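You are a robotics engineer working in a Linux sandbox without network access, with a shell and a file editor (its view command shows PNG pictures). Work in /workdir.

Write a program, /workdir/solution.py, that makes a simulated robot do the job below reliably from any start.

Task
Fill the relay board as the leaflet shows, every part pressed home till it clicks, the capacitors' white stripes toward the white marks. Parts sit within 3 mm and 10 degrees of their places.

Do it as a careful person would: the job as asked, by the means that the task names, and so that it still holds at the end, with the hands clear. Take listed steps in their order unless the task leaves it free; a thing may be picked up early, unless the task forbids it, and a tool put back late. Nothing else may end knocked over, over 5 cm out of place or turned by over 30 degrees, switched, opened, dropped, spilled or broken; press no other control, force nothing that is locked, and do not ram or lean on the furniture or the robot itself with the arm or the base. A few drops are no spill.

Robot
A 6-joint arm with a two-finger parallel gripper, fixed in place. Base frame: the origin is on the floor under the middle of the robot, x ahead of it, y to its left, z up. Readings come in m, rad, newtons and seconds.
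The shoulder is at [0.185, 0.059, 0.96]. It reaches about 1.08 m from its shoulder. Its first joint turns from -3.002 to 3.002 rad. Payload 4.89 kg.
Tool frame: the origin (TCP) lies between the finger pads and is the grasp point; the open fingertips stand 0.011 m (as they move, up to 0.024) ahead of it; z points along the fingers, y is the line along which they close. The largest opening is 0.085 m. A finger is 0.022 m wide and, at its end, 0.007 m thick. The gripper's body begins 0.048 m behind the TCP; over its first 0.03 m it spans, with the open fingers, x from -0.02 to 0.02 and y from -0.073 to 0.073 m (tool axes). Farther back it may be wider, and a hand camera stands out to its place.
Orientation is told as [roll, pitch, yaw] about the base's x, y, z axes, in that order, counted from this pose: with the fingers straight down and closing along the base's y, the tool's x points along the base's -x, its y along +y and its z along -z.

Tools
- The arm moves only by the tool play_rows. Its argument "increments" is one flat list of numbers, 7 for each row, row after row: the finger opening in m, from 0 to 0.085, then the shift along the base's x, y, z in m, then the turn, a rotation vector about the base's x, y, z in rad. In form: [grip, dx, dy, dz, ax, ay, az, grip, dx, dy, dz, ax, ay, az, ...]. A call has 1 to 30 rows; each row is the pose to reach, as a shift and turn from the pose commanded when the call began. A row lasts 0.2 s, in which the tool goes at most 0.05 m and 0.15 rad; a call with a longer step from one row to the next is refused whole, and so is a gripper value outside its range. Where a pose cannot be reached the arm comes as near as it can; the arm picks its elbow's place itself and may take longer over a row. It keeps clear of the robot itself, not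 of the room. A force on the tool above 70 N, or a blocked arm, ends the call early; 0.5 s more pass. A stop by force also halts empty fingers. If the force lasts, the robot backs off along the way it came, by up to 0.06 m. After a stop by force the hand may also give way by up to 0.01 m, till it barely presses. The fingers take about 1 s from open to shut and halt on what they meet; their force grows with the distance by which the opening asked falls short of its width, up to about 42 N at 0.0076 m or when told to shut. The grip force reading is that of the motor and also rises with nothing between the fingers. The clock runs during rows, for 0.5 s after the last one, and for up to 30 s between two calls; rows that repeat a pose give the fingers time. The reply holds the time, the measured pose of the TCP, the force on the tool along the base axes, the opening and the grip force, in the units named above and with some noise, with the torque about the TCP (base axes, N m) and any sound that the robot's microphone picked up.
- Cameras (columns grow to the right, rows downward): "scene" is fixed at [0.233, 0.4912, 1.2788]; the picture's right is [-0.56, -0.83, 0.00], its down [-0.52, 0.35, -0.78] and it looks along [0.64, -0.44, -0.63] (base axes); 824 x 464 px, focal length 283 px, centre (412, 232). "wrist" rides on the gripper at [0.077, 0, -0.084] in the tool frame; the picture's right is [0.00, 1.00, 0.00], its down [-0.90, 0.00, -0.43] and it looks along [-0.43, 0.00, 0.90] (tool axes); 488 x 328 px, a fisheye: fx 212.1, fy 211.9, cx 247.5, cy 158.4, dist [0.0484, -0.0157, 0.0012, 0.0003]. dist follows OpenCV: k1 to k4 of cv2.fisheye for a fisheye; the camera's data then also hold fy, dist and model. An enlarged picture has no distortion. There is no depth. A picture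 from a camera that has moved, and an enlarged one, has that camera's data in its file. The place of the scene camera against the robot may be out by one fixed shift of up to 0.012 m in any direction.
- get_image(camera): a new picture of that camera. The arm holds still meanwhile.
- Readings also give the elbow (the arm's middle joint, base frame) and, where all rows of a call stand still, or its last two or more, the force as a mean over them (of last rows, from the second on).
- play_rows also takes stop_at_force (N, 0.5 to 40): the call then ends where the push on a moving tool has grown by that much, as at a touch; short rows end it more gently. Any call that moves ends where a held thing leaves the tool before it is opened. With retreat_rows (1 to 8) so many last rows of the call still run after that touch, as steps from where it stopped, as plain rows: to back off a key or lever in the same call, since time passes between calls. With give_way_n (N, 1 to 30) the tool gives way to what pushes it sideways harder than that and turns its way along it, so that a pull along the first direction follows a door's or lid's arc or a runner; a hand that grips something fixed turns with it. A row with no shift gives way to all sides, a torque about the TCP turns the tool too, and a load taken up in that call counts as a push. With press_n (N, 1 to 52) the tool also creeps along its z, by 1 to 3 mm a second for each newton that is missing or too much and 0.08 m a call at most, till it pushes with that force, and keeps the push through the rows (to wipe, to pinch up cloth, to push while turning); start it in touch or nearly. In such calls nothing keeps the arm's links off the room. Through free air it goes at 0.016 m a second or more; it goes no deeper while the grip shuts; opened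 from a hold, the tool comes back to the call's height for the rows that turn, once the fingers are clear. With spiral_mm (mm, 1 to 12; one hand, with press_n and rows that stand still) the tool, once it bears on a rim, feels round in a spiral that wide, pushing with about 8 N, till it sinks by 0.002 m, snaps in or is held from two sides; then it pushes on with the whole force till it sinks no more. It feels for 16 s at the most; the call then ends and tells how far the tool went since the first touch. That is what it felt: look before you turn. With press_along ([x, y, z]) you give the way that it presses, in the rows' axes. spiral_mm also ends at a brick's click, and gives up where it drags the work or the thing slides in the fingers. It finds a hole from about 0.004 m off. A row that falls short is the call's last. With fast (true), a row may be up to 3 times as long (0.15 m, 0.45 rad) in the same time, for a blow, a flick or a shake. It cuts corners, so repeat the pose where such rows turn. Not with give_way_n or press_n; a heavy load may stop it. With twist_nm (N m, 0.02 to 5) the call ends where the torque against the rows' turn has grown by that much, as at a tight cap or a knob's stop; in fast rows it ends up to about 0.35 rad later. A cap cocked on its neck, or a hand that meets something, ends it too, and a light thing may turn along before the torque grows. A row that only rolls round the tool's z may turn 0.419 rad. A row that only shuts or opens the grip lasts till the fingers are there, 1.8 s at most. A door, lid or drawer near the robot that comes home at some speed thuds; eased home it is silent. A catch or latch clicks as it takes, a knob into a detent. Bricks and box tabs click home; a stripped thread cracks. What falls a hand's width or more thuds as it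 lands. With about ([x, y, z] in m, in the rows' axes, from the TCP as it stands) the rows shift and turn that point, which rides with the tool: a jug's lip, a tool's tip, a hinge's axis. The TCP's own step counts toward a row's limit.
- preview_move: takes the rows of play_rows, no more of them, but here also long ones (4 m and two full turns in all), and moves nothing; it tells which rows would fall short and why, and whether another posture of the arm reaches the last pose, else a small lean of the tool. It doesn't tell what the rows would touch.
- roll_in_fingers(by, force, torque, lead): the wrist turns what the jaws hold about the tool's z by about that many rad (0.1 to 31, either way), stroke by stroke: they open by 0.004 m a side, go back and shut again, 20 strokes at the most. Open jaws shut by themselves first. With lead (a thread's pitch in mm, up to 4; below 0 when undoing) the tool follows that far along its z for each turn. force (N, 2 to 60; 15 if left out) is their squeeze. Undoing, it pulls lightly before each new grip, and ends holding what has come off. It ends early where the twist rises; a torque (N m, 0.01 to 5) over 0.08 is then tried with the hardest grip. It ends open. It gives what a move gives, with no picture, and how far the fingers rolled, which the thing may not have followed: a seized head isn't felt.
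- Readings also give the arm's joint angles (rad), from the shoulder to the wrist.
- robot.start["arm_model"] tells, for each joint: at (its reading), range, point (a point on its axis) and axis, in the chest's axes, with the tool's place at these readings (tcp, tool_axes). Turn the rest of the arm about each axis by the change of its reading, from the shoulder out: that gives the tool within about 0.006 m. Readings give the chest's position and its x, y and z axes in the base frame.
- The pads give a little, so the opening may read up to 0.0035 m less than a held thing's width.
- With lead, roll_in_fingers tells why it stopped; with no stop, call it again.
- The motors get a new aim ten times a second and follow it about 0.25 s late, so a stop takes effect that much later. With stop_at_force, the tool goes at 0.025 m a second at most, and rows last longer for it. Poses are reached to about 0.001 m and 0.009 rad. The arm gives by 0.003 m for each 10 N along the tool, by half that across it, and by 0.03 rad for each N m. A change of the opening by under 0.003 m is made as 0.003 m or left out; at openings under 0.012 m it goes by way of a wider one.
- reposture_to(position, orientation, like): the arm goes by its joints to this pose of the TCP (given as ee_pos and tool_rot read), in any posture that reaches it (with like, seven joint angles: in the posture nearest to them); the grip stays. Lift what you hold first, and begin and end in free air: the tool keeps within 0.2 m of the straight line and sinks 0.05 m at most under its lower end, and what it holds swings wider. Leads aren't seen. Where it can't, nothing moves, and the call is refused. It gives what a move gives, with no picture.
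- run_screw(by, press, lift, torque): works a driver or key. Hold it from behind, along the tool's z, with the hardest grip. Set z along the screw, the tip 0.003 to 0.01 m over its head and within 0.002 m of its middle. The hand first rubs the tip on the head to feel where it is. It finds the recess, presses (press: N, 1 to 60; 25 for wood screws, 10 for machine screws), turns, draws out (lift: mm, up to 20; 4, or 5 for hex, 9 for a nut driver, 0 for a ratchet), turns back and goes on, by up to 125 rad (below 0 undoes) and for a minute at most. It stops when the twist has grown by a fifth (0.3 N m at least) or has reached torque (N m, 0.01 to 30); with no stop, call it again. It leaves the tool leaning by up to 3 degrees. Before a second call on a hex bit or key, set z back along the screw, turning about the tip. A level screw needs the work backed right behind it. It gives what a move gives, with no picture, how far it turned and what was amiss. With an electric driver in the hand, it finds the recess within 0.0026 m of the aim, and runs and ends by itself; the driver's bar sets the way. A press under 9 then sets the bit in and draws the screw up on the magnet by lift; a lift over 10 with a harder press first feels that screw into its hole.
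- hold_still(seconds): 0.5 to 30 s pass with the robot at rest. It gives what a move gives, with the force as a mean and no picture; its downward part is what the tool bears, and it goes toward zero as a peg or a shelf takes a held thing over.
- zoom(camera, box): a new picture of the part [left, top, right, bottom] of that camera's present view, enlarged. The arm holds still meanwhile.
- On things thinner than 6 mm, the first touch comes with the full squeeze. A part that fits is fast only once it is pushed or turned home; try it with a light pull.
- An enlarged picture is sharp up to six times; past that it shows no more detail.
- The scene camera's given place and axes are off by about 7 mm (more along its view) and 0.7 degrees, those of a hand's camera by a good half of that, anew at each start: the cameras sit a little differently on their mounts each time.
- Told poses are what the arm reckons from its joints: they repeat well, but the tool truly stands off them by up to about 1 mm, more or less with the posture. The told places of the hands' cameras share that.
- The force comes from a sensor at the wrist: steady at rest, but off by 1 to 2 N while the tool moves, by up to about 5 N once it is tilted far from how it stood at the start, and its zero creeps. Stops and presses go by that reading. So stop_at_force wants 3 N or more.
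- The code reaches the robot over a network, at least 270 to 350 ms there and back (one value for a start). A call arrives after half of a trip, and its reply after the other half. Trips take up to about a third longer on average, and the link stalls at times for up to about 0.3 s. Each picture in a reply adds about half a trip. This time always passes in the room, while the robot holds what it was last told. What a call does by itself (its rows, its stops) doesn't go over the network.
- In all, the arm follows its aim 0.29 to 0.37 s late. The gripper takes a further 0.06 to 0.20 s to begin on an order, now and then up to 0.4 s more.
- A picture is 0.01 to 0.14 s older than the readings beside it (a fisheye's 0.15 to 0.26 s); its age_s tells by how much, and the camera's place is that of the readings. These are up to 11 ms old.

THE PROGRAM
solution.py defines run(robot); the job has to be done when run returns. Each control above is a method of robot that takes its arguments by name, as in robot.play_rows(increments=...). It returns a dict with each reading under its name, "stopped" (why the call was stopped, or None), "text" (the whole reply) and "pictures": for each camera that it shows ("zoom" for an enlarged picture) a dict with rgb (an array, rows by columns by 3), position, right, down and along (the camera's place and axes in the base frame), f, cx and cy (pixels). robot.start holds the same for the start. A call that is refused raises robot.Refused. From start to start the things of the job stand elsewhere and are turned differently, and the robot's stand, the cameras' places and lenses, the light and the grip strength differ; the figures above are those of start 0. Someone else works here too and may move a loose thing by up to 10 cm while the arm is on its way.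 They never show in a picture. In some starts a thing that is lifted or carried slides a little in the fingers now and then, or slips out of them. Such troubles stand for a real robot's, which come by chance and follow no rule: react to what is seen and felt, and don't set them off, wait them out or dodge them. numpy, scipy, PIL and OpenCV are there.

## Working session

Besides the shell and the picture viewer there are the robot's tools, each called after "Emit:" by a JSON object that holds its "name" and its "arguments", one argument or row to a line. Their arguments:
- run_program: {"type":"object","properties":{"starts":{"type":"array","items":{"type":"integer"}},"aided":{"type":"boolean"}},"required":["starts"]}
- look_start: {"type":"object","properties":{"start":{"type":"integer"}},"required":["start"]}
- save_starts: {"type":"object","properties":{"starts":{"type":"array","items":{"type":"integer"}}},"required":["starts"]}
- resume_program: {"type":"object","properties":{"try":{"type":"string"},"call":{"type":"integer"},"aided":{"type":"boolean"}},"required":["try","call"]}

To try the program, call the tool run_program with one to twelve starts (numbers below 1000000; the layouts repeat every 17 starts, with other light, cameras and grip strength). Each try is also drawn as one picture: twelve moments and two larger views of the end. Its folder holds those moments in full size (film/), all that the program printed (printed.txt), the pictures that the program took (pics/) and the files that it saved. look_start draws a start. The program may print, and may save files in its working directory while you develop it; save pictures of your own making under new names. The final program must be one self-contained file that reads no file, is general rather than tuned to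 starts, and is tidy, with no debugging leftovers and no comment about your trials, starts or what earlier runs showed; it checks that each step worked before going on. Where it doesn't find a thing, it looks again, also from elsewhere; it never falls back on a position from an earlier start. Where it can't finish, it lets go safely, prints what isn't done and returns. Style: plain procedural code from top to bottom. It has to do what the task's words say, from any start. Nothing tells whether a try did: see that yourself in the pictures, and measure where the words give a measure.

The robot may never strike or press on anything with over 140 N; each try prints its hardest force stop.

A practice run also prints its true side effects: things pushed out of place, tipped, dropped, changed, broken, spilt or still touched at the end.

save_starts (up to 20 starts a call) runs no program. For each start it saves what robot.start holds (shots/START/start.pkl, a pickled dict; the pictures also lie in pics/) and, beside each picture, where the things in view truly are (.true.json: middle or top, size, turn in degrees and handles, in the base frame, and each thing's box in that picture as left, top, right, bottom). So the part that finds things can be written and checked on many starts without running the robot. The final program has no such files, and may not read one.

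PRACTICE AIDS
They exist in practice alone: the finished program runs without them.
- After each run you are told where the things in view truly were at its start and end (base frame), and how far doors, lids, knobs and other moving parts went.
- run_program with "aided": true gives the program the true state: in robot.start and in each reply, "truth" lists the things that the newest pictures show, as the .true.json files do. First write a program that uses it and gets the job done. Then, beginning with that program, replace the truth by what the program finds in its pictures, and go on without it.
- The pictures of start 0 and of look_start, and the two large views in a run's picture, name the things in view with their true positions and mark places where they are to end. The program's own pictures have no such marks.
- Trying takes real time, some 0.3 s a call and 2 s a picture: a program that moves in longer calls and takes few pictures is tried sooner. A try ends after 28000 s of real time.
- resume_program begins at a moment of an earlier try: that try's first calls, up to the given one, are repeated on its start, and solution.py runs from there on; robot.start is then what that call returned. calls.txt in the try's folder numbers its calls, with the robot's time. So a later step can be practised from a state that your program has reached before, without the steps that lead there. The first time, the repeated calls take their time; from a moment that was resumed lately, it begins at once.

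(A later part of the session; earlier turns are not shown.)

```bash
cd /workdir; cat src/f_find.py
```

```text
# ---------------------------------------------------------------- finding how a part lies

LOOSE, FIRM = np.diag([0.02] * 3 + [20] * 3), np.diag([3.0] * 3 + [3000] * 3)
world = Record(table=None, board=None, foams=[None, None], leaflet=None, parts=[], scan=[], first_places=[])


def level_give(at, slide=0.02, tilt=3000):
    """Stiffness that lets a thing slide and turn on the table, but hardly rise or tilt."""
    up = np.outer(at[2, :3], at[2, :3])
    return np.block([[slide * np.eye(3) + tilt / 1000 * up, 0 * up], [0 * up, 10 * up + tilt * (np.eye(3) - up)]])


def resting(part, up, heading, place):
    """Pose of a part that rests at this place with the given one of its axes up."""
    level = unit(np.cross(up, Z)) if abs(up[2]) < 0.9 else X
    axes = turn(Z * heading) @ np.array([level, np.cross(up, level), up])
    if part.barrel and abs(up[2]) < 0.9:
        below = part.high[0]
    else:
        below = -((corners(part.form.low, part.form.high) - part.middle) @ up).min()
    return pose(place + Z * below - axes @ part.middle, axes)


def colour_match(form, at, view, others):
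    """How well each pixel on a shape has its colour, and how much of the body's colour lies round it."""
    eye = view.camera[:3, 3]
    pixels, depth = project(view, apply(at, corners(form.low - 3, form.high + 3)))
    pixels = np.stack(np.meshgrid(*np.linspace(pixels.min(0), pixels.max(0), 48).T), -1)
    rays = np.c_[(pixels.reshape(-1, 2) - view.centre) / view.f, np.ones(48 * 48)] @ view.camera[:3, :3].T
    back = inverse(at)
    far = cast(form, apply(back, eye), rays @ back[:3, :3].T).min(0)
    hit = np.isfinite(far)
    points = eye + np.where(hit, far, depth.min())[:, None] * rays
    seen = inside(view, pixels).ravel() & ~hidden(points, eye, [*view.hand, *others])
    local, body = apply(back, points), sample(colour_map(view, form.solids[0].colour), pixels).ravel()
    agreement, other = body.copy(), (1 - body) * (1 - 0.6 * sample(colour_map(view, "table"), pixels).ravel())
    for solid in form.paint:
        if solid.colour != form.solids[0].colour:
            within = ((local > solid.low - 0.05) & (local < solid.high + 0.05)).all(1)
            mark = sample(colour_map(view, "red"), pixels).ravel() if solid.colour == "red" else other
            agreement[within] = mark[within]
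    rim = cv2.dilate(hit.reshape(48, 48).astype(np.uint8), np.ones((5, 5), np.uint8)).ravel() > hit
    return agreement[seen & hit], body[seen & rim]


def edge_support(form, at, views, others=(), reach=1.0):
    """The share of a shape's edges that the views bear out, and the same weighed by how many they show."""
    found = count = 0.0
    for view in views:
        match = match_edges(form, at, view, reach, others)
        if match:
            found += (match.weight * np.exp(-(match.error / np.maximum(0.4 * reach, 0.7 * match.scale)) ** 2)).sum()
            count += np.where(match.soft, 0.2, 1).sum()
    return found / (count + 5), (found - 0.4 * count) / (0.3 * len(form.edges) * len(views))


def judge(form, at, views, others=(), reach=1.0):
    """How well a shape at this pose explains the views, in edges and in colours."""
    on, around = (np.concatenate(m) for m in zip(*(colour_match(form, at, view, others) for view in views)))
    contrast = on.sum() / (len(on) + 5) - around.sum() / (len(around) + 5)
    return edge_support(form, at, views, others, reach)[1] + max(contrast, 0)


def alike(part, a, b, degrees=35):
    """Whether two poses of a part are turned about the same, where its symmetries are allowed for."""
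    return ((a @ part.ways) * b)[:, :3, :3].sum((1, 2)).max() > 1 + 2 * np.cos(degrees * DEG)


def other_ways(part, at):
    """The poses that fill about the same room, each once."""
    size = part.high - part.low
    rolls = turn(np.arange(0, 360, 20 if part.barrel else 360)[:, None] * DEG * Z)
    turns = [a for a in Rotation.create_group("O").as_matrix() if (abs(a) @ size < 1.45 * size).all()]
    ways = []
    for way in (at @ pose(part.middle, a @ roll) @ pose(-part.middle) for a in turns for roll in rolls):
        if not any(alike(part, way, known, 10) for known in ways):
            ways.append(way)
    return ways


def best_fit(part, starts, views, others, close=True):
    """Fit the part from each starting pose. Gives the best score and its pose."""
    rough = [refine(part.coarse, at, views[:2], (7, 4, 2.1), level_give(at), others) for at in starts]
    rough.sort(key=lambda at: -judge(part.coarse, at, views[:2], others, 2.0))
    fits = [refine(part.coarse, at, views, (3, 2.1, 1.2, 0.8), LOOSE if close else level_give(at, 0.02, 300), others)
            for at in rough[:3]]
    return max(((judge(part.coarse, at, views, others), at) for at in fits), key=lambda fit: fit[0])


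def best_way(part, at, views, others):
    """Settle which way round a part lies. Gives its pose, its score and its lead over the other ways."""
    ways = sorted(other_ways(part, at), key=lambda way: -judge(part.coarse, way, views, others, 2.5))
    fits = [refine(part.coarse, way, views, (2.1, 1.2, 0.8), LOOSE, others) for way in ways[:8]]
    scores = np.array([judge(part.form, at, views, others) for at in fits])
    best = refine(part.form, fits[scores.argmax()], views, (1.2, 0.8, 0.5), LOOSE, others)
    second = max((score for score, at in zip(scores, fits) if not alike(part, at, best)), default=0)
    return best, scores.max(), scores.max() - second


def striped(part, at, views, others, give):
    """Turn a capacitor till its stripe is where the views show a pale band. Gives its pose and how sure that is."""
    angles = np.arange(-180, 180, 3) * DEG
    out, scores = np.c_[np.sin(angles), -np.cos(angles), 0 * angles], np.zeros(len(angles))
    offset = (angles - angles[:, None] + np.pi) % (2 * np.pi) - np.pi
    bands = np.array([abs(offset - middle * DEG) < 10 * DEG for middle in (-40, -13, 13, 40)], float)
    for view in views:
        eye = view.camera[:3, 3]
        for radius, z, normals in ((10.5, 40.2, Z), (11.3, 40.2, Z), (12.5, 12, out), (12.5, 28, out)):
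            points = apply(at, radius * out + z * Z)
            pixels = project(view, points)[0]
            seen = (dot(normals @ at[:3, :3].T, unit(eye - points)) > 0.2) & inside(view, pixels)
            seen &= ~hidden(points, eye, [*view.hand, *others])
            pale = np.log(sample(view.smooth, pixels[None])[0, :, 1] + 8)
            means = np.where(bands @ seen > 2, bands @ (seen * pale) / (bands @ seen + 1e-6), np.nan)
            steps = np.nan_to_num(means[[1, 2]] - means[[0, 3]]).clip(-1, 1)
            scores += steps.min(0) + 0.25 * steps.sum(0)
    best = angles[scores.argmax()]
    lead = scores.max() - scores[np.cos(angles - best) < 0.5].max()
    if lead > 0.4 and abs(best) > 14 * DEG:
        at = refine(part.form, at @ pose(axes=turn(best * Z)), views, (1.2, 0.8, 0.5), give, others)
    return at, lead / 10


def ground_under(point):
    """The point of the table, the board or a foam block that lies under a point."""
    height = 0
    for form, at in fixtures():
        if form is not LEAFLET and (abs(apply(inverse(at), point)) < form.highs[0])[:2].all():
            height = form.highs[0, 2]
    return np.r_[point[:2], world.table[2, 3] + height]


def nearest_side(part, direction):
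    """The outward normal of that side of a part which faces most nearly this way, in the part's frame."""
    if part.barrel and abs(direction[2]) < 0.7:
        return unit(direction * (X + Y))
    return np.sign(direction) * np.eye(3)[abs(direction).argmax()]


def levelled(part, at):
    """The nearest pose in which a part lies flat on the ground."""
    flat, middle = nearest_side(part, at[2, :3]), apply(at, part.middle)
    middle[2] = apply(resting(part, flat, 0, ground_under(middle)), part.middle)[2]
    return pose(middle, at[:3, :3] @ turn(np.cross(flat, at[2, :3]))) @ pose(-part.middle)


def rested(part, at):
    """The pose in which a part lies flat, if this one is hardly another."""
    level = levelled(part, at)
    return level if angle(at, level) < 4 * DEG and -2.5 < apply(at - level, part.middle)[2] < 1.2 else at


def propped(part, at):
    """Poses round this one in which the part leans on something."""
    middle = apply(at, part.middle)
    return [pose(middle + 0.15 * tilt * Z, turn(turn(Z * a * DEG) @ X * tilt * DEG)) @ pose(-middle) @ at
            for tilt in (14, 28) for a in range(0, 360, 45)]


def tumbled(part, place, views):
    """Poses above a place, turned any way, in which the views show the most of the part's colour all over it."""
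    random, count = np.random.default_rng(0), 4000
    body = part.skin[part.skin[:, 2] >= 0] - part.middle
    body = 0.92 * body[random.permutation(len(body))[:60]]
    axes = Rotation.from_quat(random.normal(size=(count, 4))).as_matrix()
    middles = place + 14 * Z + random.normal(0, 9, (count, 3))
    for spread in (1, 0.7, 0.5, 0.3, 0.2, 0.1):
        points = middles[:, None] + body @ axes.transpose(0, 2, 1)
        cover = sum(sample(colour_map(view, part.colour), project(view, points)[0]).mean(1) for view in views)
        best = np.argsort(-cover)[:count // 20].repeat(20)
        axes = turn(random.normal(0, 0.25 * spread, (count, 3))) @ axes[best]
        middles = middles[best] + random.normal(0, 3 * spread, (count, 3))
    return [pose(middles[i], axes[i]) @ pose(-part.middle) for i in range(0, count // 2, count // 32)]


def lying_near(part, place):
    """Poses in which a part may rest at a place."""
    starts = []
    for at in (resting(part, up, heading * DEG, place) for up in part.rests for heading in range(0, 360, 30)):
        if len(part.ways) == 1 or not any(alike(part, at, known, 10) for known in starts):
            starts.append(at)
    return starts


def views_of(point, views, others, most=3):
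    """The sharpest of the views that show this point."""
    good = [v for v in views if inside(v, project(v, point)[0], 12) and not in_the_way(v.hand, point, 8, [v])
            and not in_the_way(others, point + 8 * Z, 0, [v])]
    return sorted(good, key=lambda v: np.linalg.norm(v.camera[:3, 3] - point) / v.f)[:most]


def fixtures():
    found = [(BOARD, world.board), (LEAFLET, world.leaflet), *zip(FOAMS, world.foams)]
    return [(form, at) for form, at in found if at is not None]


def things(but=None):
    return fixtures() + [(p.coarse, p.at) for p in world.parts if p.at is not None and p is not but]


def loose_parts():
    return [part for part in world.parts if part.at is not None and not part.home]


def shift_board(at):
    """The board has come to another pose, with the parts that are on it."""
    for part in world.parts:
        if part.home:
            part.at = at @ inverse(world.board) @ part.at
    world.board = at


def find_leaflet(views):
    turns = np.arange(-30, 31, 3) * DEG
    spot, _ = find_rectangles(views, "paper", world.table @ pose([0, 240, 0]), (120, 100), (421, 70, 20), turns,
                              [(BOARD, world.board)], 5)[0]
    fits = [spot @ pose([x, -35, 0], turn(-29.7 * DEG * X)) for x in (-12, 0, 12)]
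    fits = [refine(LEAFLET, at, views, (14, 9, 5, 3, 2), level_give(at)) for at in fits]
    world.leaflet = max(fits, key=lambda at: edge_support(LEAFLET, at, views, reach=3)[1])


def find_foam(side, views):
    """Find the left (0) or the right (1) foam block."""
    near, form = world.table @ pose([560 * side - 280, 0, 0]), FOAMS[side]
    spot, _ = find_rectangles(views, "pink", near, (150, 150), (196, 124, 18), np.arange(-40, 41, 4) * DEG, step=4)[0]
    world.foams[side] = refine(form, spot, views, (7, 4, 2.5, 1.5, 1), level_give(spot))


def colour_spots(part, colour, views, frame, reach, known, most=1):
    """Places within reach of a frame's origin where a patch of the part's size stands out, and by how much."""
    size = np.sort(part.high - part.low)[::-1]
    turns = span(0, np.pi, 15 * DEG) if size[0] > 60 else [0]
    footprint = (*(size[:2] if size[0] > 60 else [np.sqrt(size[0] * size[1])] * 2), 0.7 * size[2])
    found = find_rectangles(views, colour, frame, reach, footprint, turns, known, most=most)
    return [(spot[:3, 3], contrast) for spot, contrast in found if contrast > 0.15]


def middle_of(part):
    return apply(part.at, part.middle)


def lose(part, near):
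    """Forget how a part lies; it is to be looked for near this point."""
    part.at, part.last_seen = None, near


def likely_poses(part, colour, views, near=None):
    """Merits and poses, the best first, at which the views may show a part: near a point, or anywhere."""
    area = (world.table @ pose([0, 125, 0]), (560, 325)) if near is None else (pose(near), (150, 150))
    known, fits = things(), []
    spots = colour_spots(part, colour, views, *area, known, 5)
    for place, contrast in spots:
        ground = ground_under(place)
        seen = views_of(ground + 12 * Z, views, known)
        if seen and contrast > 0.35 * spots[0][1]:
            starts = lying_near(part, place) + (lying_near(part, ground) if ground[2] > place[2] + 5 else [])
            others = in_the_way(known, ground + 12 * Z, part.form.radius + 5, seen)
            score, at = best_fit(part, starts, seen, others, close=False)
            fits.append((score + contrast, at))
    return sorted(fits, key=lambda fit: -fit[0])


def find_parts(parts, views):
    """Give each of these parts the place in the views that suits it best, if there is one."""
    for group in ([p for p in parts if p.colour not in PALE], *([p for p in parts if p.colour == c] for c in PALE)):
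        fits = [(merit, name, at) for name, part in {p.name: p for p in group}.items()
                for merit, at in likely_poses(part, part.colour, views)]
        for score, name, at in sorted(fits, key=lambda fit: -fit[0]):
            part = next((p for p in group if p.name == name and p.at is None), None)
            if part and score > 0.6 and all(np.linalg.norm(apply(at, part.middle) - middle_of(p)) > 14
                                            for p in world.parts if p.at is not None):
                part.at = at
    for view in views:
        view.maps = {}


def fit_closely(part, views):
    """Fit a part to close views of the place where it is thought to be.

    Gives its score, its lead over the other ways round, and the share of its edges that each view bears out.
    """
    known, ground = things(but=part), ground_under(middle_of(part))
    place = ground_under((colour_spots(part, part.colour, views, pose(ground), (22, 22), known) or [(ground, 0)])[0][0])
    others = in_the_way(known, middle_of(part), part.form.radius + 10, views)
    standing = [shifted(goal, 3 * Z) for goal in socket_goals(part)[:2] + pocket_goals(part)
                if np.linalg.norm(goal[:3, 3] - place) < 40]
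    score, at = best_fit(part, [part.at, *standing, *lying_near(part, place)], views, others)
    at, score, lead = best_way(part, at, views, others)
    if score < 1.1 or rested(part, at) is at:
        starts = propped(part, at) + propped(part, levelled(part, at))
        starts += tumbled(part, np.r_[place[:2], ground[2]], views) if score < 0.9 else []
        leaning = best_way(part, best_fit(part, starts, views, others)[1], views, others)
        at, score, lead = max((at, score, lead), leaning, key=lambda fit: fit[1])
    if part.name == "capacitor":
        at, lead = striped(part, at, views, others, LOOSE)
    part.at = max((rested(part, at) @ way for way in part.ways), key=lambda way: np.trace(way[:3, :3].T @ part.at[:3, :3]))
    singly = [edge_support(part.form, refine(part.form, at, [v], (1.4, 0.8), FIRM, others), [v], others)[0] for v in views]
    return score, lead, np.median(singly)
```

```bash
cd /workdir; cat src/g_arm.py src/h_room.py
```

```text
# ---------------------------------------------------------------- moving the arm

DOWN = np.diag([-1.0, 1, -1])
JOINT_LOW, JOINT_HIGH = np.array([-2.9, -1.6, 0.15, -1.1, 0.35, -3.0]), np.array([2.9, 1.9, 2.8, 4.7, 2.8, 3.0])
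arm = Record(robot=None, shoulder=None, aim=None, tool=None, opening=85.0, width=85.0, force=None, clicks=0,
             rests=0, held=None, hold=None, taken_at=None)


class Trouble(Exception):
    """A step didn't work."""


def take(reply):
    axes = Rotation.from_euler("xyz", reply["tool_rot"]).as_matrix() @ DOWN
    arm.tool, arm.width = pose(1000 * np.array(reply["ee_pos"]), axes), 1000 * reply["gripper_width"]
    arm.force = np.array(reply.get("mean force", reply["wrist_force"]))
    arm.clicks += any(sound in str(reply.get("heard")) for sound in ("snap", "click"))


def posture(tools):
    """For tool poses: base turn, wrist pitch, wrist roll and tool spin, and the wrist's place in the arm's plane."""
    wrist = tools[..., :3, 3] - 242 * tools[..., :3, 2] - arm.shoulder
    out = np.sqrt(np.maximum(wrist[..., 0] ** 2 + wrist[..., 1] ** 2 - 134 ** 2, 1))
    base = np.arctan2(wrist[..., 1], wrist[..., 0]) - np.arctan2(134, out)
    m = turn(-base[..., None] * Z) @ tools[..., :3, :3] @ DOWN
    pitch = np.arctan2(m[..., 0, 2], m[..., 2, 2])
    angles = np.stack([base, pitch, -np.arcsin(m[..., 1, 2].clip(-1, 1)), np.arctan2(m[..., 1, 0], m[..., 1, 1])], -1)
    return angles, out - 100 * np.cos(pitch), wrist[..., 2] + 100 * np.sin(pitch)


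def arm_links(tools, margin):
    """Whether the joints reach these tool poses with a margin, and points along the wrist and forearm."""
    angles, out, up = posture(tools)
    base, pitch, roll, spin = angles.T
    elbow = np.arccos(np.clip((out ** 2 + up ** 2 - 425 ** 2 - 392 ** 2) / (2 * 425 * 392), -1, 1))
    lift = np.arctan2(out, up) - np.arctan2(392 * np.sin(elbow), 425 + 392 * np.cos(elbow))
    joints = np.c_[base, lift, elbow, lift + elbow - pitch, np.pi / 2 - roll, -spin]
    links = [np.c_[out - back * np.sin(lift + elbow), np.full(len(out), side), up - back * np.cos(lift + elbow)]
             for back, side in ((0, 140), (0, 65), (0, 0), (90, 0), (180, 0))]
    points = np.einsum("nij,knj->nki", turn(base[:, None] * Z), links) + arm.shoulder
    return ((joints > JOINT_LOW + margin) & (joints < JOINT_HIGH - margin)).all(1), points


def eased(count):
    """Shares of a way for rows that start and stop gently, and are never longer than 1 / count."""
    if count <= 1:
        return np.ones(1)
    rows = int(np.ceil(count)) + 3
    speeds = np.minimum(np.minimum(np.arange(rows) + 1, rows - np.arange(rows)) / 3, 1)
    return np.cumsum(speeds) / speeds.sum()


def line(a, b, step=45):
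    shift, spin = b[:3, 3] - a[:3, 3], turn_between(a, b)
    return [pose(a[:3, 3] + s * shift, turn(s * spin) @ a[:3, :3])
            for s in eased(max(distance(a, b) / step, angle(a, b) / 0.125))]


def swing(a, b, step):
    """A straight way between two poses on which the wrist's joints turn evenly."""
    start, end = posture(a)[0], posture(b)[0]

    def between(share):
        angles = start + share * (end - start)
        axes = turn(angles[0] * Z) @ Rotation.from_euler("YXZ", angles[1:]).as_matrix() @ DOWN
        return pose(a[:3, 3] + share * (b[:3, 3] - a[:3, 3]), axes)

    spin = max(angle(between(s), between(s + 0.1)) for s in np.arange(10) / 10) * 10
    return [between(s) for s in eased(max(distance(a, b) / step, spin / 0.122))]


def play(poses, **options):
    """One call of rows. Gives why it stopped early, or None."""
    rows = [[arm.opening / 1000, *(p[:3, 3] - arm.aim[:3, 3]) / 1000, *turn_between(arm.aim, p)] for p in poses]
    width = arm.width
    try:
        reply = arm.robot.play_rows(increments=[float(value) for row in rows for value in row], **options)
    except arm.robot.Refused as refusal:
        raise Trouble(f"a move was refused ({refusal})") from refusal
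    take(reply)
    arm.aim, arm.rests = (arm.tool, 0) if reply["stopped"] else (poses[-1], arm.rests)
    if arm.held and (arm.width < width - 4 or "left the tool" in str(reply["stopped"])):
        lose(arm.held, arm.tool[:3, 3])
        arm.held = None
        raise Trouble("it slipped out of the fingers")
    return reply["stopped"]


def follow(path, rest=1):
    """Go through free air along these poses, and rest there for some rows."""
    path = path + path[-1:] * rest
    while path:
        count = next((i for i, p in enumerate(path[:30]) if angle(arm.aim, p) > 2.0), 30)
        stopped = play(path[:count])
        path = path[count:]
        if stopped:
            raise Trouble(f"the arm was {stopped}")
    miss = twist_between(arm.aim, arm.tool)
    if np.linalg.norm(miss[:3]) > 12 or np.linalg.norm(miss[3:]) > 0.06:
        note("short", miss, posture(arm.aim)[0], _D.joints)  #DBG
        arm.aim, arm.rests = arm.tool, 0
        raise Trouble("the arm fell short")
    if rest > 1:
        arm.rests += 1
        arm.aim = nudged(arm.aim, miss / min(arm.rests, 4))


def move(target, step=45, rest=1):
    follow(line(arm.aim, target, step), rest)


def feel(target, force, step=4.5, start=None):
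    """Go slowly to a pose, by way of start if given, until the force grows by so much. Gives whether it did."""
    path = [] if start is None else line(arm.aim, start, 3)
    start = arm.aim if start is None else start
    count = int(np.clip(np.ceil(distance(start, target) / step), 1, 29 - len(path)))
    shift, spin = (target - start)[:3, 3], turn_between(start, target)
    path += [pose(start[:3, 3] + s * shift, turn(s * spin) @ start[:3, :3]) for s in np.arange(1, count + 1) / count]
    return bool(play(path + [target], stop_at_force=force))


def set_fingers(opening):
    arm.opening = float(np.clip(opening, 0, 85))
    play([arm.aim] * 2)


# ---------------------------------------------------------------- keeping clear

CELL, CORNER, CELLS = 1.5, np.array([100.0, -1000.0]), (900, 1340)
BACK = shape([block("wall", 0, 540, 0, 1600, 120, 900), block("box", 490, 420, 0, 230, 130, 100)], 999)


def height_map(present):
    """Heights of the table and of these things on it, each grown sideways for fingers, hand and arm."""
    heights = np.full(CELLS, world.table[2, 3], np.float32)
    for form, at in [(BACK, world.table), *present]:
        back = inverse(at)
        for solid in form.solids:
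            box = (apply(at, corners(solid.low, solid.high))[:, :2] - CORNER) / CELL
            (x0, y0), (x1, y1) = np.clip([box.min(0) - 1, box.max(0) + 2], 0, CELLS).astype(int)
            xy = np.mgrid[x0:x1, y0:y1].reshape(2, -1).T * CELL + CORNER
            grown = Record(lows=solid.low[None], highs=solid.high[None], barrels=[solid.barrel])
            drop = cast(grown, apply(back, np.c_[xy, np.full(len(xy), 2000)]), -back[:3, 2], -0.2)
            heights[x0:x1, y0:y1] = np.maximum(heights[x0:x1, y0:y1], 2000 - drop.reshape(x1 - x0, y1 - y0))
    return [cv2.dilate(heights, np.ones((n, n), np.uint8)) for n in (3, 11, 55)]


def height_at(heights, points):
    cells = np.clip((points[..., :2] - CORNER) / CELL + 0.5, 0, np.array(CELLS) - 1).astype(int)
    return heights[cells[..., 0], cells[..., 1]]


def above(heights, points):
    """For each set of points, how far the lowest one is above the map."""
    return (points[..., 2] - height_at(heights, points)).min(-1)


def carried(tools, points):
    return points @ tools[:, :3, :3].transpose(0, 2, 1) + tools[:, None, :3, 3]


def has_room(tools, opening, heights, spare=0, margin=0.13):
    """Whether the arm reaches each of these poses with nothing in the hand's way.

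    With spare, that much more must be free below it, and the fingers keep farther off too.
    """
    free, links = arm_links(tools, margin)
    free &= above(heights[2], links) > 55
    fingers = finger_poses(tools, opening)
    for on_finger, on_hand in zip(FINGER_POINTS, HAND_POINTS):
        for finger in fingers:
            free[free] = above(heights[bool(spare)], carried(finger[free], on_finger)) > (spare or 1.3)
        free[free] = above(heights[1], carried(tools[free], on_hand)) > 6 + spare
    return free


def route(origin, target, heights):
    """The lowest free way between two poses: up, across and down. None if there is none."""
    for rise in (0, 12, 24, 36, 50, 70, 100, 140, 190, 250, 320):
        level = min(origin[2, 3], target[2, 3]) + rise
        start, end = (shifted(p, Z * max(0, level - p[2, 3])) for p in (origin, target))
        across = swing(start, end, 30 if arm.held else 45)
        check = np.array([start] + [p for a, b in zip([start] + across, across) for p in line(a, b, 20)[1::2] or [b]])
        if arm.held and above(heights[1], carried(check @ arm.hold, arm.held.skin)).min() < 7:
            continue
        if has_room(check, max(arm.opening, arm.width), heights, 9, 0).all():
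            return (line(origin, start, 30) if start[2, 3] > origin[2, 3] else []) + across + (
                line(end, target, 30) if end[2, 3] > target[2, 3] else [])
    return None


def drawn_in(tool):
    """The same pose, but well within the arm's reach and above everything on the table."""
    middle = waiting_pose()
    return pose((tool[:3, 3] * (X + Y) + middle[:3, 3] * (X + Y + 2 * Z)) / 2, tool[:3, :3])


def find_way(target, heights):
    """A free way from where the arm is: direct if there is one, else by way of poses nearer to the robot."""
    first, last = drawn_in(arm.aim), drawn_in(target)
    for stops in ([], [first], [last], [first, last], [first, waiting_pose(), last]):
        pieces = [route(a, b, heights) for a, b in zip([arm.aim] + stops, stops + [target])]
        if all(pieces):
            return sum(pieces, [])
    return None


def travel(target, heights, rest=1):
    path = find_way(target, heights)
    if path is None:
        raise Trouble("there is no free way")
    follow(path, rest)


def waiting_pose():
    return pose(apply(world.table, [0, -130, 240]), DOWN)


def air(height):
    """A layer over the table that the hand keeps out of while things in it may be unknown."""
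    return shape([block("air", 0, 150, 0, 1400, 700, height)], 999), world.table


def clear_heights():
    return height_map([*things(but=arm.held), air(40)])


def withdraw():
    """Take the hand up and back to where it waits; by the joints if the arm finds no straight way."""
    try:
        travel(waiting_pose(), clear_heights())
    except Trouble:
        play(line(arm.aim, shifted(arm.aim, Z * np.clip(waiting_pose()[2, 3] - arm.aim[2, 3], 1, 200)), 20))
        note("reposture")  #DBG
        try:
            take(arm.robot.reposture_to(position=(waiting_pose()[:3, 3] / 1000).tolist(), orientation=[0, 0, 0],
                                        like=list(arm.robot.start["joint angles"])))
        except arm.robot.Refused as refusal:
            raise Trouble("the arm is stuck") from refusal
        arm.aim, arm.rests = arm.tool, 0
```

```bash
cd /workdir; cat src/i_look.py
```

```text
# ---------------------------------------------------------------- looking

def camera_pose(picture):
    axes = np.array([picture["right"], picture["down"], picture["along"]]).T
    return pose(1000 * np.array(picture["position"]), Rotation.from_matrix(axes).as_matrix())


def new_view(picture, source, point=None):
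    rgb = np.asarray(picture["rgb"])[..., :3]
    view = Record(rgb=rgb, smooth=cv2.GaussianBlur(rgb.astype(np.float32), (0, 0), 0.8), camera=camera_pose(picture),
                  f=picture["f"], centre=np.array([picture["cx"], picture["cy"]]) - 0.5, source=source, point=point,
                  maps={}, hand=[])
    if source == "wrist":
        view.camera, view.tool = arm.tool @ cameras.mount, arm.tool
        view.hand = [(FINGER, at) for at in finger_poses(arm.tool, arm.width)]
    return view


def picture(point, radius):
    """An enlarged picture from the wrist camera of the space round a point."""
    lens = arm.robot.start["pictures"]["wrist"]
    local = apply(inverse(arm.tool @ cameras.mount), point)
    off = np.arctan2(np.hypot(*local[:2]), local[2])
    bent = off * (1 + sum(k * off ** (2 * i + 2) for i, k in enumerate(lens["dist"])))
    half = int(np.clip(lens["f"] * np.arctan(radius / np.linalg.norm(local)), 40, 112))
    middle = unit(local[:2]) * bent * lens["f"] + [lens["cx"], lens["cy"]]
    column, row = np.clip(middle, half, np.array(lens["rgb"].shape[1::-1]) - half).astype(int).tolist()
    reply = arm.robot.zoom(camera="wrist", box=[column - half, row - half, column + half, row + half])
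    return new_view(reply["pictures"]["zoom"], "wrist", point)


def slanted(heading, slant):
    """Direction that leans from the vertical toward a heading."""
    return np.array([np.cos(heading) * np.sin(slant), np.sin(heading) * np.sin(slant), np.cos(slant)])


def viewpoints(point, toward, far, inward=10 * DEG):
    """Tool poses, at all spins, whose camera sees a point from this direction and distance."""
    sight = turn(-inward * Y) @ Z
    level = unit(np.cross(toward, X))
    frame = np.array([level, np.cross(-toward, level), -toward]).T
    axes = frame @ turn(span(0, 2 * np.pi, 20 * DEG)[:, None] * Z) @ np.array([np.cross(Y, sight), Y, sight])
    return np.array([pose(point + far * toward - a @ cameras.mount[:3, 3], a) for a in axes])


def effort(tools):
    """A measure of the time that the arm needs to get to these poses."""
    turning = np.linalg.norm(posture(tools)[0] - posture(arm.aim)[0], axis=-1)
    return np.maximum(turning / 0.6, np.linalg.norm(tools[..., :3, 3] - arm.aim[:3, 3], axis=-1) / 220)


def look(point, radius, choices, heights, spin=None):
    """Take a picture from the first of the choices (direction, distance) that the hand can get to."""
    tries = 0
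    for toward, far in choices:
        tools = viewpoints(point, toward, far)
        cost = effort(tools) if spin is None else abs(posture(tools)[0][:, 3] - spin)
        cost[~has_room(tools, arm.opening, heights, 12)] = np.inf
        if np.isfinite(cost.min()):
            path, tries = find_way(tools[cost.argmin()], heights), tries + 1
            if path:
                follow(path, rest=3)
                return picture(point, radius)
            if tries == 4:
                break
    return None


def around(heading, slant, far):
    """Directions and distances for a look, starting with the wanted one."""
    changes = [(turned, lower, back) for turned in (0, 25, -25, 50, -50, 80, -80) for lower in (0, 12, 25, 40)
               for back in (0, 50, 120)]
    changes.sort(key=lambda c: abs(c[0]) + 2.2 * c[1] + 0.7 * c[2])
    return [(slanted(heading + turned * DEG, slant - lower * DEG), far + back) for turned, lower, back in changes]


def scan(heights, turned=0.0):
    """Overlapping pictures of the whole table, taken at a slant so that the lamps don't glare."""
    views, stops = [], [(x, -50) for x in (400, 200, 0, -200, -400)] + [(x, 210) for x in (-400, -220, 0, 220, 400)]
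    for number, (x, y) in enumerate(stops):
        heading = np.pi + turned + (35 * DEG if number % 2 else -35 * DEG)
        choices = [(slanted(heading + change * DEG, slant * DEG), far) for far in (430, 500)
                   for slant in (24, 34, 12) for change in (0, 40, -40)]
        views.append(look(apply(world.table, [x, y, 0]), 250, choices, heights))
    return [view for view in views if view]


def scan_again(heights):
    """The pictures of the first scan once more, each marked where something unknown has come to lie."""
    views, known = [], world.first_places + [(p.coarse, p.at) for p in world.parts if p.at is not None]
    for before in world.scan:
        travel(before.tool, heights, rest=3)
        views.append(picture(before.point, 250))
        mark_changes(views[-1], before, known)
    return views


def calibrate(views):
    """Fit the level board's pose and the wrist camera's true place on its mount to views of the board."""
    give, prior = np.diag([0.03] * 3 + [1e8, 1e8, 30] + [0.3] * 3 + [3e4] * 3), cameras.mount
    for reach in (7, 5, 3, 2, 1.4, 1, 0.7):
        rows, errors, weights = [], [], []
        for view in views:
            view.camera = view.tool @ cameras.mount
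            match = match_edges(BOARD, world.board, view, reach)
            if match:
                on_board, in_camera = match.normal @ world.board[:3, :3], match.normal @ view.camera[:3, :3]
                seen = apply(inverse(view.camera), match.world)
                rows.append(np.c_[on_board, np.cross(match.local, on_board), -in_camera, -np.cross(seen, in_camera)])
                errors.append(match.error)
                weights.append(match.weight)
        pull = np.r_[0, 0, 0, np.cross(Z, world.board[2, :3]), twist_between(cameras.mount, prior)]
        step = solve(np.vstack(rows), np.concatenate(errors), np.concatenate(weights), 0.5 * reach, give, pull)
        world.board, cameras.mount = nudged(world.board, step[:6]), nudged(cameras.mount, step[6:])
    for view in views + world.scan:
        view.camera = view.tool @ cameras.mount


def balance(views):
    """Take the wrist camera's colour cast from the bare table round the board."""
    ring = grid(world.board, np.arange(-400, 400, 8), np.array([-170, -150, -130, 130, 150]), 0)
    colours = np.vstack([sample(v.smooth, pixels)[inside(v, pixels)] for v in views for pixels in project(v, ring)[:1]])
    cameras.white["wrist"] = np.median(colours / (colours[:, 1:2] + 1), 0) / TABLE_TINT
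    for view in views:
        view.maps = {}


def find_board():
    """Find the board in the scene camera, scan the table, and calibrate the wrist camera on the board."""
    start, size = arm.robot.start, BOARD.highs[0] * [2, 2, 1]
    cameras.mount = inverse(arm.tool) @ camera_pose(start["pictures"]["wrist"])
    scene, ahead = new_view(start["pictures"]["scene"], "scene"), pose([700, 0, 740], turn(-90 * DEG * Z))
    world.table = find_rectangles([scene], "board", ahead, (350, 250), size, np.arange(-90, 90, 6) * DEG, step=6)[0][0]
    world.scan = scan(height_map([air(270)]))
    world.board = find_rectangles(world.scan, "board", world.table, (120, 120), size, np.arange(-9, 10, 1.5) * DEG)[0][0]
    calibrate(world.scan)
    balance(world.scan)
    world.table = world.board
    find_leaflet(world.scan)
    heights = height_map([*fixtures(), air(60)])
    stops = ((60, 0, 270, 32, 1.9), (-50, 20, 90, 32, 0.8), (0, 0, 0, 18, 0), (-70, 0, 270, 30, -0.3),
             (50, 0, 210, 32, -1.0), (-60, 0, 150, 32, -1.9))
    close = [look(apply(world.board, [x, y, 25]), 110, around(heading * DEG, slant * DEG, 230), heights, spin)
             for x, y, heading, slant, spin in stops]
    close = [view for view in close if view]
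    calibrate(close)
    world.table = world.board
    note("board", edge_support(BOARD, world.board, close)[0], world.board[:3, 3], len(world.scan), len(close))  #DBG
    if edge_support(BOARD, world.board, close)[0] < 0.25:
        raise Trouble("the board wasn't found")


def find_loose_things(views):
    """Find the foam blocks, and the parts whose places aren't known."""
    for side in (0, 1):
        find_foam(side, views)
    for _ in range(2):
        find_parts([part for part in world.parts if part.at is None], views)


def look_again():
    """Scan the table anew, since any loose thing on it may have been moved."""
    views = scan(height_map([*things(), air(60)]))
    spot = find_rectangles(views, "board", world.board, (120, 120), BOARD.highs[0] * [2, 2, 1], span(-0.6, 0.6, 0.03))[0][0]
    moved = refine(BOARD, spot, views, (7, 5, 3, 2, 1.4), level_give(spot, tilt=1e6))
    if edge_support(BOARD, moved, views, reach=2)[0] > edge_support(BOARD, world.board, views, reach=2)[0] + 0.1:
        shift_board(moved)
    known = [(part, part.at) for part in loose_parts()]
    for part, _ in known:
        lose(part, middle_of(part))
    find_loose_things(views)
    for part, at in known:
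        if part.at is None or np.linalg.norm(middle_of(part) - part.last_seen) < 15:
            part.at = at
        else:  #DBG
            note("has moved", part.name, middle_of(part) - part.last_seen)  #DBG


def fresh_sights(part, choices, views):
    """Those of the choices (direction, distance) that show most of a part, and from a new side."""
    middle, points, others = middle_of(part), apply(part.at, part.skin[::7]) + 3 * Z, things(but=part)
    for toward, far in choices:
        if all(toward @ unit(view.camera[:3, 3] - middle) < np.cos(32 * DEG) for view in views):
            if hidden(points, middle + far * toward, others).mean() < 0.5:
                yield toward, far


def examine(part):
    """Look closely at a part from its ends and sides, and settle how it lies. Gives whether it is there."""
    heights, views, share, place = height_map([*things(), air(45)]), [], 0, middle_of(part)
    for turned in (20, 200, 320, 140):
        axis = part.at[:3, 2 if abs(part.at[2, 2]) < 0.7 else 0]
        choices = around(np.arctan2(axis[1], axis[0]) + turned * DEG, 40 * DEG, 200)
        view = look(middle_of(part), 62, fresh_sights(part, choices, views), heights)
        views += [view] if view else []
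        if view and len(views) > 1:
            score, lead, share = fit_closely(part, views)
            note("examine", part.name, len(views), score, lead, share, at=part.at)  #DBG
            if share > 0.5 and score > 0.9 and (lead > 0.08 or not part.pockets) or share < 0.25 and score < 0.25:
                break
    if share < 0.38:
        lose(part, place)
    return part.at is not None


def suspects(part):
    """Merits and poses at which a lost part may lie: round where it was last seen, then all over the table."""
    heights = height_map([*things(), air(60)])
    if part.last_seen is not None:
        place = np.r_[part.last_seen[:2], world.table[2, 3]]
        views = [look(place, 190, around(heading * DEG, 25 * DEG, 330), heights) for heading in (100, 180, 260)]
        yield from likely_poses(part, part.colour, [view for view in views if view], place)[:2]
    views = scan_again(heights)
    yield from likely_poses(part, "changed", views)[:3]
    yield from likely_poses(part, part.colour, views)[:2]
    yield from likely_poses(part, part.colour, scan(heights, 25 * DEG))[:3]


def search(part):
    """Examine one likely place after another till the part is found. It may have fallen on any side."""
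    part.rests += [up for up in (Z, X, Y, -Z) if np.max(np.array(part.rests) @ up) < 0.4]
    tried = []
    for merit, at in suspects(part):
        note("suspect", part.name, merit, apply(inverse(world.table) @ at, part.middle))  #DBG
        if all(distance(at @ pose(part.middle), known) > 15 for known in tried):
            tried.append(at @ pose(part.middle))
            part.at = at
            if examine(part):
                return
    lose(part, None)
    raise Trouble("it is nowhere to be seen")
```

```bash
cd /workdir; cat src/j_plan.py
```

```text
# ---------------------------------------------------------------- choosing a grip

def pad_face(part, across):
    """For fingers that close along this axis: the part's width, its middle, and the points that a pad may cover."""
    low, high = part.low.copy(), part.high.copy()
    if abs(across[2]) > 0.5:
        lowest = part.form.lows[:, 2] == part.form.low[2]
        low = np.r_[np.minimum(part.form.lows[lowest].min(0)[:2], -3), part.form.low[2]]
        high[:2] = -low[:2]
        first, second = X * high[0], Y * high[1]
    else:
        side = np.cross(across, Z)
        first, second = side * (4 if part.barrel else abs(side) @ high), Z * (high[2] - low[2]) / 2
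    width = 2 * high[0] if part.barrel and abs(across[2]) < 0.5 else abs(across) @ (high - low)
    a, b = np.meshgrid(*(span(-1, 1, 2 / np.linalg.norm(v)) for v in (first, second)))
    return width, (low + high) / 2, a.reshape(-1, 1) * first + b.reshape(-1, 1) * second


def grips(part, at):
    """The ways to hold a part that lies at a pose: tool poses in the part's frame, widths, and merits.

    Grips like those that have failed at this place are left out.
    """
    up, tools, widths, merits = at[2, :3], [], [], []
    for across in [*(turn(Z * a * DEG) @ X for a in range(0, 360, 15 if part.barrel else 90)), Z, -Z]:
        width, middle, face = pad_face(part, across)
        if abs(across @ up) > 0.55 or width > 70:
            continue
        top = Z if abs(across[2]) < 0.5 else unit(up * (X + Y))
        for lean in range(-180, 180, 15 if up[2] > 0.9 or top is not Z else 5):
            ahead = -turn(across * lean * DEG) @ top
            if ahead @ up > -0.5:
                continue
            side = np.cross(across, ahead)
            x, z = face @ side, face @ ahead
            shift, depth = (a.ravel() for a in np.meshgrid(np.arange(-9, 10, 3), np.arange(5, 31, 1.5) + z.min()))
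            covered = (abs(x - shift[:, None]) < 11) & (z < depth[:, None])
            count = covered.sum(1)
            off_centre = np.linalg.norm((covered @ face)[:, :2], axis=1) / (count + 1)
            good = (count >= 9) & (depth < z.max() + 4)
            poses = np.tile(pose(middle, np.array([side, across, ahead]).T), (good.sum(), 1, 1))
            poses[:, :3, 3] += np.outer(shift, side)[good] + np.outer(depth - fingertip(width), ahead)[good]
            tools.append(poses)
            widths.append(np.full(good.sum(), width))
            merits.append((np.sqrt(np.minimum(count / 60, 1)) - 0.015 * off_centre - 0.004 * abs(shift)
                           - 0.002 * (depth - z.min()) - 0.6 * abs(across @ up) - 0.3 * abs(across[2]))[good])
    choices = Record(tools=np.vstack(tools), widths=np.concatenate(widths), merits=np.concatenate(merits))
    for bad in (inverse(at) @ tool for tool in part.bad_grips):
        apart = np.linalg.norm(choices.tools[:, :3, 3] - bad[:3, 3], axis=1) > 30
        choices = chosen(choices, apart | ((choices.tools * bad)[:, :3, :3].sum((1, 2)) < 1 + 2 * np.cos(28 * DEG)))
    return choices


def chosen(choices, index):
    return Record(**{name: values[index] for name, values in vars(choices).items()})


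def fit_for_setting(choices):
    """Those grips with which a part can be set into a socket; best where the camera then sees it well."""
    lean = np.arccos(np.clip(-choices.tools[:, 2, 2], -1, 1)) / DEG
    camera_low = choices.tools[:, 2, 0] < -0.1
    cost = np.where(lean < 25, 0.02 * lean, 0.5 + 0.012 * abs(lean - 52) * ~camera_low) + 0.4 * camera_low
    return chosen(Record(tools=choices.tools, widths=choices.widths, merits=choices.merits - cost),
                  (lean < 56) & (abs(choices.tools[:, 2, 1]) < 0.1))


def fit_for_laying(choices, at):
    """The same grips, best where the hand stands upright."""
    return Record(tools=choices.tools, widths=choices.widths,
                  merits=choices.merits - 0.8 * (choices.tools[:, :3, 2] @ at[2, :3] + 1))


def way_up(tools):
    """The steepest direction in which open fingers can leave what is between them."""
    across = tools[..., :3, 1]
    return unit(Z - across * across[..., 2:])


def can_grip(tools, widths, spare, heights):
    """Whether the hand can come down to these poses with its fingers so much wider, and close them there."""
    free = has_room(tools, widths + spare, heights)
    free[free] = has_room(tools[free], widths[free], heights)
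    raised = tools[free]
    raised[:, :3, 3] += 25 * way_up(raised)
    free[free] = has_room(raised, widths[free] + spare, heights)
    return free


def batches(choices):
    """The grips in lots, the best first."""
    order = np.argsort(-choices.merits)
    return (chosen(choices, order[i:i + 250]) for i in range(0, len(order), 250))


def best_leg(kind, choices, at, goals, heights, spares=(12, 6)):
    """The best grip that has room both where the part lies and at one of the goals; None if none has."""
    for spare in spares:
        for batch in batches(choices):
            batch = chosen(batch, can_grip(at @ batch.tools, batch.widths, spare, heights))
            merits = np.array([np.where(can_grip(goal @ batch.tools, batch.widths, 7, heights), batch.merits
                                        - 0.02 * abs(posture(goal @ batch.tools)[0][:, 3]), -np.inf) for goal in goals])
            if np.isfinite(merits).any():
                goal, best = np.unravel_index(merits.argmax(), merits.shape)
                return Record(kind=kind, grip=batch.tools[best], width=batch.widths[best],
                              opening=batch.widths[best] + spare, goal=goals[goal])
    return None


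def socket_goals(part):
    return [world.board @ part.socket @ way for way in part.ways if way[2, 2] > 0]


def pocket_goals(part):
    """The part's poses in the free pockets of the foam blocks."""
    goals = [world.foams[side] @ pose([x, y, 18], turn(Z * a)) for side, x, y in part.pockets for a in (0, np.pi)]
    return [goal for goal in goals if all(np.linalg.norm(middle_of(p) - goal[:3, 3]) > 45
                                          for p in loose_parts() if p is not part)]


def on_table(point):
    x, y, _ = apply(inverse(world.table), point)
    return abs(x) < 500 and -170 < y < 400


def free_places(near, heights):
    """Free places on the table, clear of its front edge and of the leaflet; the handiest first."""
    places = grid(world.table, np.arange(-440, 441, 20), np.arange(-160, 141, 20), 0).reshape(-1, 3)
    places = places[above(heights[2], places[:, None]) > -1]
    cost = np.linalg.norm(places - near, axis=1) + 0.3 * np.linalg.norm(places - world.board[:3, 3], axis=1)
    result = []
    for place in places[np.argsort(cost)]:
        if all(np.linalg.norm(place - known) > 35 for known in result):
            result.append(place)
    return result[:25]


def onward_grip(part, up, goals, heights):
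    """The best grip with which a part that rests on the table with this axis up can be set into one of the goals."""
    level = resting(part, up, 0, world.table[:3, 3])
    choices = fit_for_setting(grips(part, level))
    tips = np.concatenate([carried(f, FINGER_POINTS[0]) for f in finger_poses(level @ choices.tools, choices.widths)], 1)
    for batch in batches(chosen(choices, tips[..., 2].min(1) > world.table[2, 3] + 1.5)):
        good = np.any([can_grip(goal @ batch.tools, batch.widths, 7, heights) for goal in goals], 0)
        if good.any():
            return chosen(batch, good.argmax())
    return None


def laying_grips(part, heights, yaws):
    """Grips that have room where the part lies. Those that are askew by a yaw turn it into line as they close."""
    for yaw in yaws:
        at = pose(middle_of(part), turn(Z * yaw * DEG)) @ pose(-middle_of(part)) @ part.at
        choices, spares = fit_for_laying(grips(part, at), at), np.array([12, 6]) + 0.6 * abs(yaw)
        for batch in batches(choices):
            x, y, z = carried(inverse(at @ batch.tools) @ part.at, part.skin).T
            needed = 2 * (abs(y) * (abs(x) < 13) * (z < fingertip(batch.widths) + 2)).max(0)
            batch = chosen(batch, (needed < batch.widths + spares[1] - 5) | (yaw == 0))
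            batch = chosen(batch, can_grip(at @ batch.tools, batch.widths, spares[1], heights))
            if len(batch.tools):
                yield at, batch, spares


def laying_leg(part, up, onward, heights, yaws):
    """A leg that lays the part on a free place with this axis up, turned so that the onward grip has room."""
    spots = []
    for place in free_places(middle_of(part), heights):
        rests = np.array([resting(part, up, heading * DEG, place) for heading in range(0, 360, 15)])
        good = np.ones(len(rests), bool) if onward is None else can_grip(
            rests @ onward.tools, np.full(len(rests), onward.widths), 16, heights)
        good &= np.roll(good, 1) & np.roll(good, -1)
        spots += [rests[good][::1 + good.sum() // 8]] if good.any() else []
        if len(spots) == 4:
            break
    for at, batch, spares in laying_grips(part, heights, yaws):
        batch = chosen(batch, batch.tools[:, :3, 2] @ up < -0.55)
        for rests in spots if len(batch.tools) else []:
            leg = best_leg("table", batch, at, rests, heights, spares)
            if leg:
                leg.grip = inverse(part.at) @ at @ leg.grip
                return leg
    return None


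def resting_ways(part):
    """Axes that may point up when the part is laid down; those nearest to how it lies now come first."""
    up = part.at[2, :3]
    sides = [turn(Z * a * DEG) @ unit(up * (X + Y) + 1e-3 * X) for a in (0, 50, -50)] if part.barrel else [X, -X, Y, -Y]
    return sorted((way for way in sides + [Z] * (not part.pockets) if way @ up > -0.3), key=lambda way: -way @ up)


def touching(point):
    """Tool poses at which the closed fingertips rest on a point, the most upright first."""
    angles = [(heading, lean, spin) for lean in (0, 15, 30, 38, 44, 50)
              for spin in range(0, 360, 15) for heading in range(0, 360, 4 if lean > 15 else 30 if lean else 360)]
    tools = pose(axes=DOWN) + np.zeros((len(angles), 1, 1))
    tools[:, :3, :3] = Rotation.from_euler("ZYZ", angles, degrees=True).as_matrix() @ DOWN
    tips = carried(tools, corners([-11, -7.5, fingertip(0)], [11, 7.5, fingertip(0)]))
    lowest = tips[..., 2:] < tips[..., 2:].min(1, keepdims=True) + 0.1
    tools[:, :3, 3] = point - (tips * lowest).sum(1) / lowest.sum(1)
    return tools


def top_of(part):
    """The point on a part's upper side that lies above its middle."""
    body = Record(lows=part.low[None], highs=part.high[None], barrels=[part.barrel])
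    drop = cast(body, part.middle + 100 * part.at[2:3, :3], -part.at[2, :3]).min()
    return middle_of(part) + (100 - drop) * Z


def dragging_leg(part, heights):
    """A leg that slides the part, under the closed fingertips, to where it can be gripped, or at least nearer."""
    choices = grips(part, part.at)
    choices = chosen(choices, np.random.default_rng(0).permutation(len(choices.tools))[:400])
    core, tools = apply(part.at, 0.6 * part.skin + 0.4 * part.middle), touching(top_of(part))
    tools = tools[has_room(tools, 0, heights)]
    tools = tools[has_room(pose(45 * Z) @ tools, 0, heights, 9)]
    tools = tools[::1 + len(tools) // 200]
    legs = [None]
    for far in (40, 70, 100, 140) if len(tools) else ():
        for heading in sorted(range(-180, 180, 15), key=abs):
            shifts = np.outer(span(0, far + 15, 8), turn(Z * heading * DEG) @ -world.table[:3, 1])
            if above(heights[0], core + shifts[:, None]).min() < -3.5 or not on_table(middle_of(part) + shifts[-1]):
                continue
            passing = np.all([has_room(pose(s) @ tools, 0, heights, margin=0) for s in shifts[::2]], 0)
            if passing.any():
                leg = Record(kind="drag", grip=inverse(part.at) @ tools[passing.argmax()], opening=0,
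                             goal=shifted(part.at, shifts[-2]))
                if np.all([can_grip(shifted(part.at, s) @ choices.tools, choices.widths, 12, heights)
                           for s in shifts[[-1, -4]]], 0).sum() > 5:
                    return leg
                legs += [leg] * (abs(heading) < 50)
    return legs[-1]


def plan(part, heights):
    """The next leg of a part's way: into its socket, into a foam pocket, or to a better place on the table."""
    setting, options = fit_for_setting(grips(part, part.at)), []
    for number, up in enumerate(resting_ways(part)):
        for kind, goals in (("socket", socket_goals(part)), ("pocket", pocket_goals(part))):
            leg = best_leg(kind, setting, part.at, goals, heights) if goals and number == 0 else None
            onward = onward_grip(part, up, goals, heights) if goals and not leg else None
            if onward:
                options.append((up, onward))
                leg = laying_leg(part, up, onward, heights, (0,))
            if leg:
                return leg
    legs = (laying_leg(part, up, onward, heights, (8, -8, 16, -16, 28, -28)) for up, onward in options[:2])
    return next(filter(None, legs), None) or dragging_leg(part, heights)
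```

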